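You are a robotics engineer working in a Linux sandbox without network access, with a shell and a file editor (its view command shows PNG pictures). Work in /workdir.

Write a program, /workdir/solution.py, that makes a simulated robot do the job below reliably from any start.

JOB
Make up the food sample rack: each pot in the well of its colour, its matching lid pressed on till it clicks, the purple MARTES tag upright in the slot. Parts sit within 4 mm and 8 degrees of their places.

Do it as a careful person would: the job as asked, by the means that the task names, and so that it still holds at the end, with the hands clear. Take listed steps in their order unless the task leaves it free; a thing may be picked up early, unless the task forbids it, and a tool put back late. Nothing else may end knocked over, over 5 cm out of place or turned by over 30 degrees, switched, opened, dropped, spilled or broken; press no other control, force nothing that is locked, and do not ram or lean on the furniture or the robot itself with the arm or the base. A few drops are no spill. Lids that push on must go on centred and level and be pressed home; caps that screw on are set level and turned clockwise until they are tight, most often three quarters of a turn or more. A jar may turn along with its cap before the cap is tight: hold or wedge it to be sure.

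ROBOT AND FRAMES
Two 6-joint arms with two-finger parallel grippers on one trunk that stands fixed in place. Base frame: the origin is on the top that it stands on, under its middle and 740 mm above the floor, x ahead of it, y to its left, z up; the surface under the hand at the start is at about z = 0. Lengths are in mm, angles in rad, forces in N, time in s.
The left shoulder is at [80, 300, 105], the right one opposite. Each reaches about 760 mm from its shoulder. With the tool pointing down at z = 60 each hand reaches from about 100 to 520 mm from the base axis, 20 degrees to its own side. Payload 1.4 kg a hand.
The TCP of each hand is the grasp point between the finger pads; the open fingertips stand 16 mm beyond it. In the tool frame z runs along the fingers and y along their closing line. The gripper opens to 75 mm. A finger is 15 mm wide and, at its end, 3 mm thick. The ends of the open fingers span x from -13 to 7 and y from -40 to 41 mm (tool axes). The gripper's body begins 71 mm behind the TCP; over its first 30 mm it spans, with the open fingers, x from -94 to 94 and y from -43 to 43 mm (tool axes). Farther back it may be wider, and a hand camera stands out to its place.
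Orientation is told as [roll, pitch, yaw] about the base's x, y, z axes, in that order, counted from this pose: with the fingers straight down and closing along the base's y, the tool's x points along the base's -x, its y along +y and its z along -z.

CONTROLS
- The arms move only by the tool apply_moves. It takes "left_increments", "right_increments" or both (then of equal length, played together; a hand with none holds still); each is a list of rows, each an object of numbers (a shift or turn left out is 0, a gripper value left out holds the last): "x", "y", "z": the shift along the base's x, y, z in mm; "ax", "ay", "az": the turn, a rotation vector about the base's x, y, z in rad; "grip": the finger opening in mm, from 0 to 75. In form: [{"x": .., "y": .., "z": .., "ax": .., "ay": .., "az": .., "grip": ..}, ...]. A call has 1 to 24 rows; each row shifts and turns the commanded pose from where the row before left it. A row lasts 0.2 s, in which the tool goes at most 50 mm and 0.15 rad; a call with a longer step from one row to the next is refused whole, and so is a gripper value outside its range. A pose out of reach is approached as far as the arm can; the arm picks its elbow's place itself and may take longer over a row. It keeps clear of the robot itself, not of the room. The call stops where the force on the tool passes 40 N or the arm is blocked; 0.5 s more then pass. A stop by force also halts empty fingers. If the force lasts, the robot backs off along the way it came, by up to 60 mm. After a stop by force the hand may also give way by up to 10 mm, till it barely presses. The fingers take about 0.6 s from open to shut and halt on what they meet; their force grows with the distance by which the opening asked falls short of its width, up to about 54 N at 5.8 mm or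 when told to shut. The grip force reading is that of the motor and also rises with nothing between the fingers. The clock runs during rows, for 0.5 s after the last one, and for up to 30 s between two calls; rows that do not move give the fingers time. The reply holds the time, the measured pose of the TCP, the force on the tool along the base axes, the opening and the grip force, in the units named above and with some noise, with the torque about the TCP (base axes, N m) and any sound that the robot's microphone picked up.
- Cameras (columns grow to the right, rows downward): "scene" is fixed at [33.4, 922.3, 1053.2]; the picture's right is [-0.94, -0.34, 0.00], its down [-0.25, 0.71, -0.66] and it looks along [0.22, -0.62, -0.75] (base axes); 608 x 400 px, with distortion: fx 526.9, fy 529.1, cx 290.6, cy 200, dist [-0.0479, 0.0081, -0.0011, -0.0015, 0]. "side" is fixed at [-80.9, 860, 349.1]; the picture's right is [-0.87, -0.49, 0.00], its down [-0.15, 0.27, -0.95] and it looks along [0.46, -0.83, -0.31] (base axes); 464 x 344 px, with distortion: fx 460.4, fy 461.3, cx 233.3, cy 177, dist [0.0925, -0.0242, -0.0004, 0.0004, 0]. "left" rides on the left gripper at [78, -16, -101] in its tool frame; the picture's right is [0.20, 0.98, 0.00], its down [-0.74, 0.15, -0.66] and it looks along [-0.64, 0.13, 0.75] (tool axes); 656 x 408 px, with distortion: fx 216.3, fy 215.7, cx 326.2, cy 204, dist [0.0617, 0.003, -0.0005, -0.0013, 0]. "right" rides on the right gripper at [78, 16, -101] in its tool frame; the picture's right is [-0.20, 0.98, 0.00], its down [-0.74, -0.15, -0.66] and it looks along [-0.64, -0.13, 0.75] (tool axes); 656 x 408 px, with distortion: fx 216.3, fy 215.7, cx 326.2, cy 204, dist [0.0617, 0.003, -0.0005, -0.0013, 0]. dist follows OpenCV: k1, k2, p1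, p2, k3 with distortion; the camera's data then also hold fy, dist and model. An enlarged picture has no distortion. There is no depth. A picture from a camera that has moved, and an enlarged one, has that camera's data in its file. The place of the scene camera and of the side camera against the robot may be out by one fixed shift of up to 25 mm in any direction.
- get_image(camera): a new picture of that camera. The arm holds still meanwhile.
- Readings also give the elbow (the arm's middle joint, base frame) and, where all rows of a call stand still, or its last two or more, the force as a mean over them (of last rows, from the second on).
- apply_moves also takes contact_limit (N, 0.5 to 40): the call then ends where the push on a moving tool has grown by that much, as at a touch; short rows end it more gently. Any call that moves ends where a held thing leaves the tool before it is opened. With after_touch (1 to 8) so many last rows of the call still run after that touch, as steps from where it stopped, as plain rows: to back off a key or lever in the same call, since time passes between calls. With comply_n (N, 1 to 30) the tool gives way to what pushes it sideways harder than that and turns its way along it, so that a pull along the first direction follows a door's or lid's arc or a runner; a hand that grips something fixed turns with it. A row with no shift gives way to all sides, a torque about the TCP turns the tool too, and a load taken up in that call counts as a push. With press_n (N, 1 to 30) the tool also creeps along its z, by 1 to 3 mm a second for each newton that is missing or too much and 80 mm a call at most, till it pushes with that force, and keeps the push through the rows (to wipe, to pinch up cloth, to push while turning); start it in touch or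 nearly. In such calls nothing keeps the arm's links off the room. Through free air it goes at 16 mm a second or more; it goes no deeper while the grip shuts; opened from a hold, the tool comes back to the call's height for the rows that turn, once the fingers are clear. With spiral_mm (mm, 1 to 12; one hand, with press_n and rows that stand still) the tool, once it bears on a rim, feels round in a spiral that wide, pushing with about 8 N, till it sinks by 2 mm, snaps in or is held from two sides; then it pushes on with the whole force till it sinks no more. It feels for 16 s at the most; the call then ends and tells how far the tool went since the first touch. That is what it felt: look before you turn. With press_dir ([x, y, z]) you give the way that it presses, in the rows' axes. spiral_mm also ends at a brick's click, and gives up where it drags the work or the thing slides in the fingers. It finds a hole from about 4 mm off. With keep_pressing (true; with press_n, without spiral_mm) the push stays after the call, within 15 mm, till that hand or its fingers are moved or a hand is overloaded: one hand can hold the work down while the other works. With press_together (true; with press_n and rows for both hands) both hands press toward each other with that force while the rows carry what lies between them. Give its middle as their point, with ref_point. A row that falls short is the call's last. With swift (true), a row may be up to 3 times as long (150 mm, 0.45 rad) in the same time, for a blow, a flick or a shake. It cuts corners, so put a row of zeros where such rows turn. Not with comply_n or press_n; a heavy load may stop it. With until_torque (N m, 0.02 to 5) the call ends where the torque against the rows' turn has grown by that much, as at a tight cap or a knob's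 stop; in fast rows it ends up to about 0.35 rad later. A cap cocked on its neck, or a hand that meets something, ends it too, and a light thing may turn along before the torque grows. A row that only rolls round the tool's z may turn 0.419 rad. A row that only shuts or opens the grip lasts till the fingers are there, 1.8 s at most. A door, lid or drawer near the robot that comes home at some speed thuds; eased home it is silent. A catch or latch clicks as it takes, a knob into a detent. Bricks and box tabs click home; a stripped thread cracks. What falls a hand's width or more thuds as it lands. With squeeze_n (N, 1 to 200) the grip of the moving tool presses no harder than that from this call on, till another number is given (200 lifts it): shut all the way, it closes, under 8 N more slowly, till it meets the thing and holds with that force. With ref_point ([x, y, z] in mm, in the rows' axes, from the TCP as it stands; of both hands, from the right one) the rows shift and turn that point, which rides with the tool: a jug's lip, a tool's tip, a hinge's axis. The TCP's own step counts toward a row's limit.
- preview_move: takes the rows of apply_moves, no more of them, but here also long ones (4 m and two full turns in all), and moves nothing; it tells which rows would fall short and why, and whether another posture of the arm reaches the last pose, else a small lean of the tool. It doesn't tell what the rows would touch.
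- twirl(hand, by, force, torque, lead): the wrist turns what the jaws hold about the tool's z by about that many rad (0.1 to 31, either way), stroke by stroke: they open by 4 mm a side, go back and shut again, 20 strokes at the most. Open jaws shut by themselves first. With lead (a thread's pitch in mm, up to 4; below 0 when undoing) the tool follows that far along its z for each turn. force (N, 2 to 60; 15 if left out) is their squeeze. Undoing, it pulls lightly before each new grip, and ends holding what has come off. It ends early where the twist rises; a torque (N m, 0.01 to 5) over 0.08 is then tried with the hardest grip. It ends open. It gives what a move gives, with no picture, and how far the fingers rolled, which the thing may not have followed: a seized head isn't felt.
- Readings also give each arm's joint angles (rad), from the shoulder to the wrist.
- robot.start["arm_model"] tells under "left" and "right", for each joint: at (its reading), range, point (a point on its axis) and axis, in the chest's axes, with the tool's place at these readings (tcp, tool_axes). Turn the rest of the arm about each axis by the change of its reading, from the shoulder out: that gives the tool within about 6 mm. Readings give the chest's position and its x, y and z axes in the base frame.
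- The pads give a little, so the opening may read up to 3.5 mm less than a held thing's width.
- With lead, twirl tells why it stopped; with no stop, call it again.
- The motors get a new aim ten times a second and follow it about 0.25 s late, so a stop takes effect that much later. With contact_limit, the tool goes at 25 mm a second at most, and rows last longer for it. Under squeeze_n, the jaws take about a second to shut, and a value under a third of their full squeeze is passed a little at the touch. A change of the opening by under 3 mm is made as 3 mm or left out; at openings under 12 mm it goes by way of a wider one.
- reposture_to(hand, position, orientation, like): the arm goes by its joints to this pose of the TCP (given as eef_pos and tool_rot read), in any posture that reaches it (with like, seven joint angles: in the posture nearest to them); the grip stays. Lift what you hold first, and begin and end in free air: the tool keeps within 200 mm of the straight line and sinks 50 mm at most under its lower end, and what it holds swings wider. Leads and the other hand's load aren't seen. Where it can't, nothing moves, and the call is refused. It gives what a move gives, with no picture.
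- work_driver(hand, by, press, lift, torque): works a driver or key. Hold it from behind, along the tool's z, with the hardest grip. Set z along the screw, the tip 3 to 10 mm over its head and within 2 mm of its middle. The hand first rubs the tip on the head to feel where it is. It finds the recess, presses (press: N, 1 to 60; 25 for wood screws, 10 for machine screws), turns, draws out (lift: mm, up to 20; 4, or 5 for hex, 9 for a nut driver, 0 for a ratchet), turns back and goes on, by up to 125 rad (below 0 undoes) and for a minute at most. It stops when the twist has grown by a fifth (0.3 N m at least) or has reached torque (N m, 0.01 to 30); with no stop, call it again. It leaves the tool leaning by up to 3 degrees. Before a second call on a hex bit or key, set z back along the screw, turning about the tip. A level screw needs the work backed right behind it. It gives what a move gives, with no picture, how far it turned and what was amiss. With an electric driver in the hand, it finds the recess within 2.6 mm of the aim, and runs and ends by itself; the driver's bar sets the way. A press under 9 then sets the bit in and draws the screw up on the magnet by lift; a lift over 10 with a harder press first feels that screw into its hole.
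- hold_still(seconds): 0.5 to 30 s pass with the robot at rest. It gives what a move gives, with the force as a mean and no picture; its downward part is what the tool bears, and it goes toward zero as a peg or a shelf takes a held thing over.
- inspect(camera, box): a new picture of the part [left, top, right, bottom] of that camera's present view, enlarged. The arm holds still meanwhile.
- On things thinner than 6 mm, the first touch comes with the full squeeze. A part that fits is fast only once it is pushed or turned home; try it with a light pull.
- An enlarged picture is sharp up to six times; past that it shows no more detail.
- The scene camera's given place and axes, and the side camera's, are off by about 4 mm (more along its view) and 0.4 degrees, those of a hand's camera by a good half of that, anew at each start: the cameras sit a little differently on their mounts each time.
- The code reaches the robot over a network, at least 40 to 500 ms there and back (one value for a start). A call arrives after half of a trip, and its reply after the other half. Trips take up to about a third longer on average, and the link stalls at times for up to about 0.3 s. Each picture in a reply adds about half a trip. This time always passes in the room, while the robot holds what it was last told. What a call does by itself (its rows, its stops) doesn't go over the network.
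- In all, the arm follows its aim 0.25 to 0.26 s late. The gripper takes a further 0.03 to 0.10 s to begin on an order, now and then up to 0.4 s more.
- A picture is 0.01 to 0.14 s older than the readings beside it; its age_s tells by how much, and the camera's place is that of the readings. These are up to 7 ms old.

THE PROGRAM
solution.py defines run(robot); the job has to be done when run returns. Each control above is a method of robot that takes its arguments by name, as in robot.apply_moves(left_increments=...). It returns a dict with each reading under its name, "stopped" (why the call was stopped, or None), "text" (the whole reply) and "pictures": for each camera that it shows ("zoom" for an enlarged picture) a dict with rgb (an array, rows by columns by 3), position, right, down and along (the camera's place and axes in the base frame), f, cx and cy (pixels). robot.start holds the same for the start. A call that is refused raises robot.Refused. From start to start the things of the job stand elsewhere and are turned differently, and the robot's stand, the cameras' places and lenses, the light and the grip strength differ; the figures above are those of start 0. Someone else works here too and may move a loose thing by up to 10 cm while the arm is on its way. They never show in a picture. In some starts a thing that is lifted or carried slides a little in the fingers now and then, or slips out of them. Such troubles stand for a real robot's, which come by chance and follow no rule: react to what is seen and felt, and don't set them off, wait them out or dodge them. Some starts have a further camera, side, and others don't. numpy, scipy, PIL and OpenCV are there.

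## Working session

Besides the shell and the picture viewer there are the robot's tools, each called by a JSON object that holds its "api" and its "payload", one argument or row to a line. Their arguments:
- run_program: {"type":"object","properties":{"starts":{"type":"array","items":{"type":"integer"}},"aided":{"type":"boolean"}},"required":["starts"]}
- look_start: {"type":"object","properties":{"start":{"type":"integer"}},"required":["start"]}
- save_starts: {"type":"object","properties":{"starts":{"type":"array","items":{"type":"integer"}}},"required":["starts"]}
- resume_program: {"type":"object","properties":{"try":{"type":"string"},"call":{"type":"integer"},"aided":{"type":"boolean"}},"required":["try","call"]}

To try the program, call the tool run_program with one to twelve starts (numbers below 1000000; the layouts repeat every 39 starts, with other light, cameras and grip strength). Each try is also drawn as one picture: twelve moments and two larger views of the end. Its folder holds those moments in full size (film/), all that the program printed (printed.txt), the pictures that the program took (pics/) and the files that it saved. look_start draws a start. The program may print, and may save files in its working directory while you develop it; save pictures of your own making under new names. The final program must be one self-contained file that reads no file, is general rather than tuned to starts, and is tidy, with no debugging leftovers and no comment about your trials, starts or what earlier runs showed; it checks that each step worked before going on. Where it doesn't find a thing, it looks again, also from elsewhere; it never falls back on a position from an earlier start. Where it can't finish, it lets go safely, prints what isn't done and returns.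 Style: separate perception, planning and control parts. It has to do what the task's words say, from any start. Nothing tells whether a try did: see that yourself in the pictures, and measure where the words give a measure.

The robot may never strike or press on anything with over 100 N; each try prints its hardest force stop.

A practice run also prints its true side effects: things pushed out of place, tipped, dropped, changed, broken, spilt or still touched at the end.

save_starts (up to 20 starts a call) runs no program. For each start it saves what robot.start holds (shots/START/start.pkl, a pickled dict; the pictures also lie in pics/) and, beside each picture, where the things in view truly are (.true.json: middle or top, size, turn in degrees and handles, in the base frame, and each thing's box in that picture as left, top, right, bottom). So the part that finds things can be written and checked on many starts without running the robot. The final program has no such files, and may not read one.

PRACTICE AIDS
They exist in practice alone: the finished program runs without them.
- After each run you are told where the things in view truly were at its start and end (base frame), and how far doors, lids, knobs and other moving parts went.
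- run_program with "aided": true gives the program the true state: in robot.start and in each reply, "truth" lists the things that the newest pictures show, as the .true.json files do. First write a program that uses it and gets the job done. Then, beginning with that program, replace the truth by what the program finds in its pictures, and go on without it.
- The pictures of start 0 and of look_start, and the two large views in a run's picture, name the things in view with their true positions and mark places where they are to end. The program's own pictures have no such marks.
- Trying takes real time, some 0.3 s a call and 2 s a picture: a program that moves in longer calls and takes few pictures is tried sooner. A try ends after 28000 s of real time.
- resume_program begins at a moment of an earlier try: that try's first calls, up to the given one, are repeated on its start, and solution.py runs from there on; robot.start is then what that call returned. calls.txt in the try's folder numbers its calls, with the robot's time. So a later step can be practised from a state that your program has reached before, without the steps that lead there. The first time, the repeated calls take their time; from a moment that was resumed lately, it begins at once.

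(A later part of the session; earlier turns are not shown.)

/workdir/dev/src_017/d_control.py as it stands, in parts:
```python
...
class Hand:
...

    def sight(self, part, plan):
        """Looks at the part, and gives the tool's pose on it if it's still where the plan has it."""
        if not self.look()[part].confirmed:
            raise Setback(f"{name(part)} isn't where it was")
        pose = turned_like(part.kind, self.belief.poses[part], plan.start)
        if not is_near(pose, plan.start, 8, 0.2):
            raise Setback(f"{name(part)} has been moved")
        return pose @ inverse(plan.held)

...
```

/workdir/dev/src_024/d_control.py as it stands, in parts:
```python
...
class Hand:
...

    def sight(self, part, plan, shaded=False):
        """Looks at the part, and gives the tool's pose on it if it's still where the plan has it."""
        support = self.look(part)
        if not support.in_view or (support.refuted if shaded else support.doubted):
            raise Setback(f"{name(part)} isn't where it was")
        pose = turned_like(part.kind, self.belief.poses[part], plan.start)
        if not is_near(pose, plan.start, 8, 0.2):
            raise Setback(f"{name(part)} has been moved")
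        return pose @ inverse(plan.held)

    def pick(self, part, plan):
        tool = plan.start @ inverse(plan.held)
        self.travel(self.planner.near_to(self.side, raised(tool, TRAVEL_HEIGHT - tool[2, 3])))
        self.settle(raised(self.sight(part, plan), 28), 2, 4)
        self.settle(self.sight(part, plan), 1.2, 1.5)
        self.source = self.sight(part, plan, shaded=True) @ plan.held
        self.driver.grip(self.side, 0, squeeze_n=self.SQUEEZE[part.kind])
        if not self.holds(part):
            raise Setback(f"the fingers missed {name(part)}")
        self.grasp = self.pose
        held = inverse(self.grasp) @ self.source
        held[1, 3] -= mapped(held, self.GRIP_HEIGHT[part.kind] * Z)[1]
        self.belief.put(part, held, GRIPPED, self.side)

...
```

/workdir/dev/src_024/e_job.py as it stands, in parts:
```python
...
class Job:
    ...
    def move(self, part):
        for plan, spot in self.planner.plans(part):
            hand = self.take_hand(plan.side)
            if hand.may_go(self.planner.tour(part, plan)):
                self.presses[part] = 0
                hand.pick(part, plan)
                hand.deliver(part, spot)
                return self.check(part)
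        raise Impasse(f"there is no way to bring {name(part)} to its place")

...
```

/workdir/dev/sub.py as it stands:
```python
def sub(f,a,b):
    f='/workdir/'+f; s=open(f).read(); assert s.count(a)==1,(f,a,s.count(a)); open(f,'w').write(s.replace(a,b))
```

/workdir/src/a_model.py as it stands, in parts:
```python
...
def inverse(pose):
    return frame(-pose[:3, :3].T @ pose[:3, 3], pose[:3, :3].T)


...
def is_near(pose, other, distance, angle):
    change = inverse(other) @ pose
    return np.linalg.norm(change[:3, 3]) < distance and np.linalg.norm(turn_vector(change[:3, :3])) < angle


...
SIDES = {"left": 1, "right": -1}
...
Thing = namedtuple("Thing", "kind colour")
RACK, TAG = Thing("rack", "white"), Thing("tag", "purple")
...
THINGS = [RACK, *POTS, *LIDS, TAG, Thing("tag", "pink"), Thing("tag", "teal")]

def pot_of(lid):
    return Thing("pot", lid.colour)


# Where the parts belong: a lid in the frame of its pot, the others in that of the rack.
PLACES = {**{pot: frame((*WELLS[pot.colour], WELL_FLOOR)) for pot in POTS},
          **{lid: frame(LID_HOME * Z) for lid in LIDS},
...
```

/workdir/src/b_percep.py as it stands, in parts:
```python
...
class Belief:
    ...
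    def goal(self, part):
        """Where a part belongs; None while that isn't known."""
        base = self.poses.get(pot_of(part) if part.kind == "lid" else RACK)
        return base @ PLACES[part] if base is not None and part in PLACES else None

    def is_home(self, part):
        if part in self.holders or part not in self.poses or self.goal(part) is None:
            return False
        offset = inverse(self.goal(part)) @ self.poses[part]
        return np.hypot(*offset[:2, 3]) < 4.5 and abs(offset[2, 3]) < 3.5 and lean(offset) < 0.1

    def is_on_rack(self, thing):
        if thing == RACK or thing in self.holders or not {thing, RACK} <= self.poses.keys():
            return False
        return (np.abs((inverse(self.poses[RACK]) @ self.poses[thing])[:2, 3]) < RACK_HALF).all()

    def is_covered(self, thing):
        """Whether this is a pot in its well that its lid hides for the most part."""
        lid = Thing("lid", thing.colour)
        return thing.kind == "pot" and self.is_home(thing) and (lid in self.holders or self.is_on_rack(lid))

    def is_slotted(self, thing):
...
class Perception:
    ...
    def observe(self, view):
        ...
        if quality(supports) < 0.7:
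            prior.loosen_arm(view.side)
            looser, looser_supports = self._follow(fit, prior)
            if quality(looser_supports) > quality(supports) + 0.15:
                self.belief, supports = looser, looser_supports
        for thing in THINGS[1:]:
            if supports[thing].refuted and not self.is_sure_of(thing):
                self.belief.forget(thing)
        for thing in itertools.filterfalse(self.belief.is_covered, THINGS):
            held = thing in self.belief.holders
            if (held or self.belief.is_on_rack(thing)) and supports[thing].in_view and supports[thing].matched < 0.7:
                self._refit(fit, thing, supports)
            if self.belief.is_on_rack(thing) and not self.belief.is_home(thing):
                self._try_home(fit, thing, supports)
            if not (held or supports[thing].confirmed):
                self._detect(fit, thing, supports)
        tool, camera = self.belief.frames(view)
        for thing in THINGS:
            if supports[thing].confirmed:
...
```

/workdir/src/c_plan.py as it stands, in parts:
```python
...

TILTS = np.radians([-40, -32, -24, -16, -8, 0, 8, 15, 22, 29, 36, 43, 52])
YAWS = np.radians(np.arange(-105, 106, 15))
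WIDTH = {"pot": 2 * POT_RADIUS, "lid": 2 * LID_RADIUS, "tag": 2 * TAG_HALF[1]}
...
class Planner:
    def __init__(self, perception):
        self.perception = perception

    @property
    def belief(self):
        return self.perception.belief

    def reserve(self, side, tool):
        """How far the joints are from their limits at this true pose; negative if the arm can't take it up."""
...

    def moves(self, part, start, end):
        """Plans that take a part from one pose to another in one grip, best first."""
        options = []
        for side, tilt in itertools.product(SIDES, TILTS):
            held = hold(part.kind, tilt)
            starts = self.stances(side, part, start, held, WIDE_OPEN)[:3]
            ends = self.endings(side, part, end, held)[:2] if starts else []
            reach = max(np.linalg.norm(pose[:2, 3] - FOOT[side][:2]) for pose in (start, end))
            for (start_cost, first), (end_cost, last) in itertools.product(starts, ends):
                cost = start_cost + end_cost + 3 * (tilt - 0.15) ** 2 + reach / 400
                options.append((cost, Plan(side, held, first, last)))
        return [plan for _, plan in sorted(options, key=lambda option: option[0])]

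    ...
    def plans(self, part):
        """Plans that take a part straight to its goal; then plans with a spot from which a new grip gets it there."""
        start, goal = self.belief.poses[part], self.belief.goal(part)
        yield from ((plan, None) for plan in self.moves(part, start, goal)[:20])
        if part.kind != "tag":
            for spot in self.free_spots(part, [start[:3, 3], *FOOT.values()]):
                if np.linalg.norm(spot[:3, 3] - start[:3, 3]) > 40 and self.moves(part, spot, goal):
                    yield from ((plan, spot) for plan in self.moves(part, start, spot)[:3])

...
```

```bash
cd /workdir/dev; python3 - <<'E'
from sub import sub
# plans
sub('src/c_plan.py','''TILTS = np.radians([-40, -32, -24, -16, -8, 0, 8, 15, 22, 29, 36, 43, 52])
''','''TILTS = np.radians([-24, -16, -8, 0, 8, 15, 22, 29, 36, 43, 52])
INWARD_TILTS = np.radians([-40, -32])  # only to fetch a part from the arm's foot
''')
sub('src/c_plan.py','''        self.perception = perception

    @property
    def belief(self):
        return self.perception.belief

    def reserve''','''        self.perception, self.tried = perception, []

    @property
    def belief(self):
        return self.perception.belief

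    def reserve''')
sub('src/c_plan.py','''    def moves(self, part, start, end):
        """Plans that take a part from one pose to another in one grip, best first."""
        options = []
        for side, tilt in itertools.product(SIDES, TILTS):''','''    def moves(self, part, start, end, tilts=TILTS):
        """Plans that take a part from one pose to another in one grip, best first; grips tried before come later."""
        options = []
        for side, tilt in itertools.product(SIDES, tilts):''')
sub('src/c_plan.py','''                cost = start_cost + end_cost + 3 * (tilt - 0.15) ** 2 + reach / 400
''','''                repeats = sum(is_near(first @ inverse(held), old.start @ inverse(old.held), 30, 0.2)
                              for old in self.tried)
                cost = start_cost + end_cost + 3 * (tilt - 0.15) ** 2 + reach / 400 + 0.5 * repeats
''')
sub('src/c_plan.py','''self.moves(part, start, spot)[:3])''','''self.moves(part, start, spot, [*TILTS, *INWARD_TILTS])[:3])''')
sub('src/e_job.py','''                self.presses[part] = 0
''','''                self.presses[part] = 0
                self.planner.tried.append(plan)
''')
# sight
sub('src/d_control.py','''    def sight(self, part, plan, shaded=False):''','''    def sight(self, part, plan):''')
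sub('src/d_control.py','''        if not support.in_view or (support.refuted if shaded else support.doubted):''','''        if support.refuted or not support.in_view:''')
sub('src/d_control.py','''self.sight(part, plan, shaded=True)''','''self.sight(part, plan)''')
# the base of a part
sub('src/a_model.py','''def pot_of(lid):
    return Thing("pot", lid.colour)


# Where the parts belong: a lid in the frame of its pot, the others in that of the rack.
''','''def base_of(part):
    return Thing("pot", part.colour) if part.kind == "lid" else RACK


# Where the parts belong, each in the frame of its base.
''')
sub('src/b_percep.py','''self.poses.get(pot_of(part) if part.kind == "lid" else RACK)''','''self.poses.get(base_of(part))''')
sub('src/b_percep.py','''        lid = Thing("lid", thing.colour)
        return thing.kind == "pot" and self.is_home(thing) and (lid in self.holders or self.is_on_rack(lid))
''','''        return thing.kind == "pot" and self.is_home(thing) and self.is_on_rack(Thing("lid", thing.colour))
''')
sub('src/b_percep.py','''        for thing in itertools.filterfalse(self.belief.is_covered, THINGS):
            held = thing in self.belief.holders
''','''        for thing in itertools.filterfalse(self.belief.is_covered, THINGS):
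            held = thing in self.belief.holders
''')
E
grep -n "pot_of\|is_covered" ../src/*.py; sed -n '/def observe/,/return supports/p' ../src/b_percep.py | head -5
```

```text
../src/b_percep.py:187:    def is_covered(self, thing):
../src/b_percep.py:425:        for thing in itertools.filterfalse(self.belief.is_covered, THINGS):
../src/e_job.py:89:        if part.kind == "lid" and not self.is_done(pot_of(part)):
../src/e_job.py:90:            raise Impasse(f"{name(pot_of(part))} isn't in its well")
    def observe(self, view):
        """Takes in a picture, and tells the support that each known thing has in it."""
        prior = self.belief
        prior.renew_play(view.side)
        for thing in prior.poses:
```

```bash
cd /workdir; wc -l src/*; cat src/e_job.py
```

```text
  370 src/a_model.py
  527 src/b_percep.py
  213 src/c_plan.py
  298 src/d_control.py
  144 src/e_job.py
 1552 total


# ======================================================================================================
# The job
# ======================================================================================================

class Job:
    ROUNDS, STEPS = 3, 10
    TABLE_MIDDLE = np.array([340., 0., 0.])

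    def __init__(self, robot):
        self.driver, self.perception = Driver(robot), Perception()
        self.planner = Planner(self.perception)
        self.hands = {side: Hand(side, self.driver, self.perception, self.planner) for side in SIDES}
        self.busy = self.hands["left"]
        self.clicked, self.presses = set(), Counter()

    @property
    def belief(self):
        return self.perception.belief

    def take_hand(self, side):
        """The hand of this side, once the other one is out of its way."""
        for hand in self.hands.values():
            if hand.side != side:
                self.busy = hand
                hand.park()
        self.busy = self.hands[side]
        return self.busy

    def view_from(self, side, lookout):
        self.take_hand(side).travel(station(side, lookout))
        return self.driver.view(side)

    def survey(self):
        views = []
        for side, lookout in itertools.product(("right", "left"), LOOKOUTS):
            with contextlib.suppress(Setback):
                views.append(self.view_from(side, lookout))
        self.perception.survey(views)

    def locate(self, thing):
        """Where there is doubt about a thing, looks for it from one place after another till it is seen."""
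        def prospect(option):
            place = self.perception.last_places.get(thing, self.TABLE_MIDDLE)
            return self.planner.prospect(thing, place, station(*option), self.driver.mounts[option[0]])

        untried, doubts = list(itertools.product(SIDES, LOOKOUTS + MORE_LOOKOUTS)), 0
        while not self.perception.knows(thing):
            if not untried:
                raise Impasse(f"{name(thing)} can't be found")
            untried.sort(key=prospect)
            support = self.perception.observe(self.view_from(*untried.pop()))[thing]
            doubts += support.doubted
            if support.doubted and doubts > 2:
                self.belief.forget(thing)

    def check(self, part):
        self.perception.unchecked.add(part)
        self.busy.look(part)

    def move(self, part):
        for plan, spot in self.planner.plans(part):
            hand = self.take_hand(plan.side)
            if hand.may_go(self.planner.tour(part, plan)):
                self.presses[part] = 0
                self.planner.tried.append(plan)
                hand.pick(part, plan)
                hand.deliver(part, spot)
                return self.check(part)
        raise Impasse(f"there is no way to bring {name(part)} to its place")

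    def fasten(self, lid):
        for side, tool in self.planner.press_poses(lid, self.busy.side):
            hand = self.take_hand(side)
            if hand.may_go([tool]):
                hand.press(lid, tool, lid in self.clicked)
                self.presses[lid] += 1
                return self.check(lid)
        raise Impasse(f"there is no way to press {name(lid)}")

    def is_done(self, part):
        fast = part.kind != "lid" or (part in self.clicked and self.presses[part] > 0)
        return fast and self.perception.knows(part) and self.belief.is_home(part)

    def advance(self, part):
        """Takes the next step that the part needs. A lid that two presses don't get home is put on anew."""
        self.locate(RACK)
        if part.kind == "lid" and not self.is_done(pot_of(part)):
            raise Impasse(f"{name(pot_of(part))} isn't in its well")
        self.locate(part)
        if self.is_done(part):
            return
        if not self.belief.is_home(part) or self.presses[part] >= 2:
            self.move(part)
        elif part.kind == "lid":
            self.fasten(part)

    def recover(self, part):
        """Frees the hand after a setback."""
        hand = self.busy
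        if part in self.belief.holders and hand.holds(part):
            with contextlib.suppress(Setback):
                hand.put_back(part)
        if part in self.belief.holders:
            self.perception.lose(part, hand.pose)
        with contextlib.suppress(Setback):
            hand.let_go()
            self.check(part)

    def complete(self, part):
        for _ in range(self.STEPS):
            if self.is_done(part):
                return
            clicks = self.driver.clicks
            try:
                self.advance(part)
            except Setback as setback:
                print(f"Setback: {setback}.")
                self.recover(part)
            if self.driver.clicks > clicks:
                self.clicked.add(part)

    def run(self):
        self.survey()
        for done in range(self.ROUNDS):
            if done:
                self.perception.unchecked.update([*LIDS, TAG])
            for part in PLACES:
                try:
                    self.complete(part)
                except Impasse as impasse:
                    print(f"Put off: {impasse}.")
            if done and all(map(self.is_done, PLACES)):
                break
        for hand in self.hands.values():
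            with contextlib.suppress(Setback):
                hand.park()
        undone = [name(part) for part in PLACES if not self.is_done(part)]
        print(f"Not done: {', '.join(undone)}." if undone else "The rack is made up.")


def run(robot):
    Job(robot).run()
```

```bash
cd /workdir; cat src/d_control.py
```

```text
# ======================================================================================================
# Control
# ======================================================================================================

class Setback(Exception):
    """A step didn't work; the job looks at how things stand and goes on from there."""


class Impasse(Exception):
    """A part can't be dealt with as things stand."""


def name(thing):
    return f"the {thing.colour} {thing.kind}"


class Driver:
    """Turns read poses into rows for the robot, and keeps its latest readings."""

    AXES, DOWN = ("x", "y", "z", "ax", "ay", "az"), np.array([0., 0., -1., 0., 0., 0.])
    MOST_ROWS, LONGEST_SHIFT, LONGEST_TURN = 24, 48., 0.145
    CREEP, RUN_IN = 3.5, 9.
    TOUCH = 8.  # a push that the joints' friction doesn't account for

    def __init__(self, robot):
        self.robot, self.reply, self.clicks = robot, robot.start, 0
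        self.mounts = {side: inverse(self.pose(side)) @ camera_pose(robot.start["pictures"][side]) for side in SIDES}

    def pose(self, side):
        rotation = Rotation.from_euler("xyz", self.reply[f"{side}_tool_rot"]).as_matrix() @ TOOL_DOWN
        return frame(self.reply[f"{side}_eef_pos"], rotation)

    def opening(self, side):
        return self.reply[f"{side}_grip_width"]

    def push(self, side):
        """The force with which the tool bears down."""
        return self.reply[f"{side}_ft_force"][2]

    def call(self, control, **arguments):
        try:
            return control(**arguments)
        except self.robot.Refused as refusal:
            raise Setback(str(refusal)) from refusal

    def view(self, side):
        picture = self.call(self.robot.get_image, camera=side)["pictures"][side]
        return View(side, picture, self.mounts[side], self.opening(side))

    @staticmethod
    def between(poses):
        return [np.r_[b[:3, 3] - a[:3, 3], turn_vector(b[:3, :3] @ a[:3, :3].T)] for a, b in itertools.pairwise(poses)]

    def steps(self, side, poses):
        """From the tool's pose through the poses, each kept within the joints' ranges."""
        poses = [forward(side, np.clip(backward(side, pose), JOINT_LOW, JOINT_HIGH - 0.02))[0] for pose in poses]
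        return self.between([self.pose(side), *poses])

    def send(self, side, rows, **options):
        for first in range(0, len(rows), self.MOST_ROWS):
            options[f"{side}_increments"] = rows[first:first + self.MOST_ROWS]
            self.reply = self.call(self.robot.apply_moves, **options)
            self.clicks += any(sound in str(self.reply.get("heard")) for sound in ("snap", "click"))
            if self.reply["stopped"]:
                raise Setback(self.reply["stopped"])

    def rows(self, step, stride):
        count = int(max(np.linalg.norm(step[:3]) / stride, np.linalg.norm(step[3:]) / self.LONGEST_TURN)) + 1
        return [dict(zip(self.AXES, map(float, step / count)))] * count

    def follow(self, side, poses, stride=LONGEST_SHIFT):
        self.send(side, [row for step in self.steps(side, poses) for row in self.rows(step, stride)] + [{}])

    def lower(self, side, by, stride=CREEP):
        self.send(side, self.rows(by * self.DOWN, stride) + [{}])

    def settle(self, side, pose, sideways, upward):
        """Brings the soft joints to a pose, within these tolerances.

        Each try ends with a short way down, so that friction acts as it will on the way farther down.
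        """
        step, = self.steps(side, [pose])
        for _ in range(6):
            run_in = self.RUN_IN * self.DOWN
            self.send(side, self.rows(step - run_in, 15) + [{}] + self.rows(run_in, self.CREEP) + [{}])
            step, = self.steps(side, [pose])
            if np.hypot(*step[:2]) < sideways and abs(step[2]) < upward and np.linalg.norm(step[3:]) < sideways / 30:
                return
            if step[2] < -upward and self.push(side) > self.TOUCH:
                raise Setback("the hand has come down on something")
            step /= max(np.linalg.norm(step[:3]) / 10, np.linalg.norm(step[3:]) / 0.1, 1)

    def load(self, side, touch, before, after):
        """Changes the force with which the fingertips push straight down, from the read pose where they touched."""
        joints = backward(side, touch)
        per_newton = give(side, joints)
        forces = np.linspace(before, after, int(abs(after - before) / 4) + 3)
        poses = [forward(side, joints + force * per_newton)[0] for force in forces]
        self.send(side, [row for step in self.between(poses) for row in self.rows(step, self.LONGEST_SHIFT)] + [{}])

    def grip(self, side, opening, **options):
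        self.send(side, [{"grip": float(opening)}, {}], **options)

    def allows(self, side, poses):
        """Whether the robot finds that the arm can go through these poses."""
        picked = np.unique(np.linspace(0, len(poses) - 1, self.MOST_ROWS).round().astype(int))
        rows = [dict(zip(self.AXES, map(float, step))) for step in self.steps(side, [poses[i] for i in picked])]
        preview = self.call(self.robot.preview_move, **{f"{side}_increments": rows})
        return not preview.get(f"{side} hand would fall short")


class Hand:
    """The skills of one arm, in true poses."""

    SQUEEZE = {"pot": 30, "lid": 35, "tag": 25}
    GRIP_HEIGHT = {"pot": 46, "lid": 8, "tag": 40}
    DEPTH = {"pot": RACK_TOP - WELL_FLOOR, "lid": POT_HEIGHT - LID_HOME, "tag": SLOT_DEPTH}
    FIRM_PRESS, HARDEST_PRESS, SKID = 18., 32., 8.

    def __init__(self, side, driver, perception, planner):
        self.side, self.driver, self.perception, self.planner = side, driver, perception, planner
        self.parked, self.source, self.grasp = False, None, None

    @property
    def belief(self):
        return self.perception.belief

    @property
    def pose(self):
        return true_pose(self.side, self.belief.errors[self.side], self.driver.pose(self.side))

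    def read(self, pose):
        return read_pose(self.side, self.belief.errors[self.side], pose)

    def look(self, part):
        """The support that a part has in a picture; in a second one if the arm may not have been at rest."""
        support = self.perception.observe(self.driver.view(self.side))[part]
        if support.doubted:
            self.driver.send(self.side, [{}])
            support = self.perception.observe(self.driver.view(self.side))[part]
        return support

    def travel(self, end, height=TRAVEL_HEIGHT, stride=42.):
        self.parked = False
        route = self.planner.route(self.side, self.pose, end, height, stride)
        self.driver.follow(self.side, [self.read(pose) for pose in route])

    def settle(self, pose, sideways, upward):
        self.driver.settle(self.side, self.read(pose), sideways, upward)

    def rise(self, by):
        self.driver.follow(self.side, [self.read(self.planner.near_to(self.side, raised(self.pose, by)))], 20)

    def park(self):
        if not self.parked:
            self.travel(station(self.side, PARKING))
            self.parked = True

    def may_go(self, tour):
        way = self.planner.route(self.side, self.pose, tour[0], TRAVEL_HEIGHT, 60)
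        return self.driver.allows(self.side, [self.read(pose) for pose in way + tour[1:]])

    def holds(self, part):
        return abs(self.driver.opening(self.side) + 1 - WIDTH[part.kind]) < 4

    def watch(self, part):
        """Looks at the held part and at what lies under it."""
        if self.look(part).refuted or not self.holds(part):
            raise Setback(f"{name(part)} has slipped")

    def sight(self, part, plan):
        """Looks at the part, and gives the tool's pose on it if it's still where the plan has it."""
        support = self.look(part)
        if support.refuted or not support.in_view:
            raise Setback(f"{name(part)} isn't where it was")
        pose = turned_like(part.kind, self.belief.poses[part], plan.start)
        if not is_near(pose, plan.start, 8, 0.2):
            raise Setback(f"{name(part)} has been moved")
        return pose @ inverse(plan.held)

    def pick(self, part, plan):
        tool = plan.start @ inverse(plan.held)
        self.travel(self.planner.near_to(self.side, raised(tool, TRAVEL_HEIGHT - tool[2, 3])))
        self.settle(raised(self.sight(part, plan), 28), 2, 4)
        self.settle(self.sight(part, plan), 1.2, 1.5)
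        self.source = self.sight(part, plan) @ plan.held
        self.driver.grip(self.side, 0, squeeze_n=self.SQUEEZE[part.kind])
        if not self.holds(part):
            raise Setback(f"the fingers missed {name(part)}")
        self.grasp = self.pose
        held = inverse(self.grasp) @ self.source
        held[1, 3] -= mapped(held, self.GRIP_HEIGHT[part.kind] * Z)[1]
        self.belief.put(part, held, GRIPPED, self.side)

    def target(self, part, spot):
        return self.belief.goal(part) if spot is None else spot

    def aim(self, part, spot, ending):
        """The tool's pose that has the held part on its target, as the two are now believed to be."""
        return turned_like(part.kind, self.target(part, spot), ending) @ inverse(self.belief.poses[part])

    def carry(self, part, spot):
        """Carries the held part over its goal, or over a spot; tells how it is to be turned there."""
        held, target = self.belief.poses[part], self.target(part, spot)
        for _, ending in self.planner.endings(self.side, part, target, held):
            tool = ending @ inverse(held)
            if self.may_go([tool]):
                above = self.planner.near_to(self.side, raised(tool, max(CARRY_HEIGHT - target[2, 3], 30)))
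                self.travel(above, self.pose[2, 3] + CARRY_HEIGHT - (self.pose @ held)[2, 3], 28.)
                return ending
        raise Setback(f"{name(part)} can't be set down the way it is held")

    def align(self, part, spot, ending):
        """Closes in till the part hangs just over its target; gives up if one of the two shifts meanwhile."""
        hover = self.DEPTH[part.kind] + 5 if spot is None or part.kind == "tag" else 8
        planned = self.aim(part, spot, ending)
        for tries in range(5):
            self.watch(part)
            aim = self.aim(part, spot, ending)
            if not is_near(aim, planned, 10, 0.1):
                return False
            if tries and is_near(raised(aim, self.pose[2, 3] - aim[2, 3]), self.pose, 0.6 + 0.2 * tries, 0.03):
                return True
            self.settle(raised(aim, hover), 0.6, 2)
        return False

    def seat(self, tool):
        """Lowers the tool till it bears on something or is at its pose, and tells whether it got there."""
        clicks = self.driver.clicks
        self.driver.lower(self.side, self.pose[2, 3] - tool[2, 3] + 2)
        for _ in range(2):
            if 1.5 < self.pose[2, 3] - tool[2, 3] < 5.5 and self.driver.push(self.side) < Driver.TOUCH:
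                self.driver.lower(self.side, 4)
        return self.pose[2, 3] - tool[2, 3] < 3.5 or self.driver.clicks > clicks

    def deliver(self, part, spot=None):
        """Puts the held part in its goal, or on a spot."""
        for _ in range(4):
            ending = self.carry(part, spot)
            if not self.align(part, spot, ending):
                continue
            loose = LID_LOOSE if part.kind == "lid" and spot is None else 0
            if self.seat(raised(self.aim(part, spot, ending), loose)):
                pose = self.pose @ self.belief.poses[part]
                origin = (*pose[:2, 3], self.target(part, spot)[2, 3])
                self.belief.put(part, upright(origin, heading(pose[:3, 0])), SET_DOWN)
                return self.let_go()
            self.driver.lower(self.side, -20, 10)
        raise Setback(f"{name(part)} doesn't go in")

    def put_back(self, part):
        """Returns the held part to where it came from, for a new grip; by feel if it can't be aimed there."""
        with contextlib.suppress(Setback):
            return self.deliver(part, self.source)
        if part in self.belief.holders and self.holds(part):
            height = self.grasp[2, 3] + CARRY_HEIGHT - self.source[2, 3]
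            self.travel(self.planner.near_to(self.side, raised(self.grasp, height - self.grasp[2, 3])), height, 28.)
            self.settle(raised(self.grasp, 28), 1.5, 4)
            self.seat(self.grasp)

    def let_go(self):
        self.driver.grip(self.side, min(self.driver.opening(self.side) + 1 + RELEASE_GAP, WIDE_OPEN))
        self.rise(36)
        self.driver.grip(self.side, WIDE_OPEN)

    def touch_down(self):
        """Lowers the tool till it is held up."""
        self.driver.lower(self.side, PRESS_GAP)
        for _ in range(4):
            height = self.pose[2, 3]
            self.driver.lower(self.side, 5)
            if height - self.pose[2, 3] < 2:
                return
        raise Setback("the fingertips have met nothing")

    def press(self, lid, tool, has_clicked):
        """Presses on the lid with the shut fingertips: firmly, and ever harder till it has clicked."""
        place = self.belief.poses[lid]
        self.driver.grip(self.side, 0, squeeze_n=10)
        self.travel(tool)
        if self.look(lid).doubted or not is_near(self.belief.poses[lid], place, 5, np.inf):
            raise Setback(f"{name(lid)} isn't where it was")
        self.settle(frame(self.belief.poses[lid][:3, 3] - place[:3, 3]) @ tool, 1.5, 4)
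        clicks, force = self.driver.clicks, 0
        self.touch_down()
        touch = self.driver.pose(self.side)
        while force < 1.4 * self.HARDEST_PRESS:
            enough = self.FIRM_PRESS if has_clicked or self.driver.clicks > clicks else self.HARDEST_PRESS
            skid = np.linalg.norm((self.driver.pose(self.side) - touch)[:2, 3])
            if self.driver.push(self.side) > enough or skid > self.SKID:
                break
            self.driver.load(self.side, touch, force, force + 4)
            force += 4
        self.driver.load(self.side, touch, force, 0)
        self.rise(30)
        self.driver.grip(self.side, WIDE_OPEN)
```

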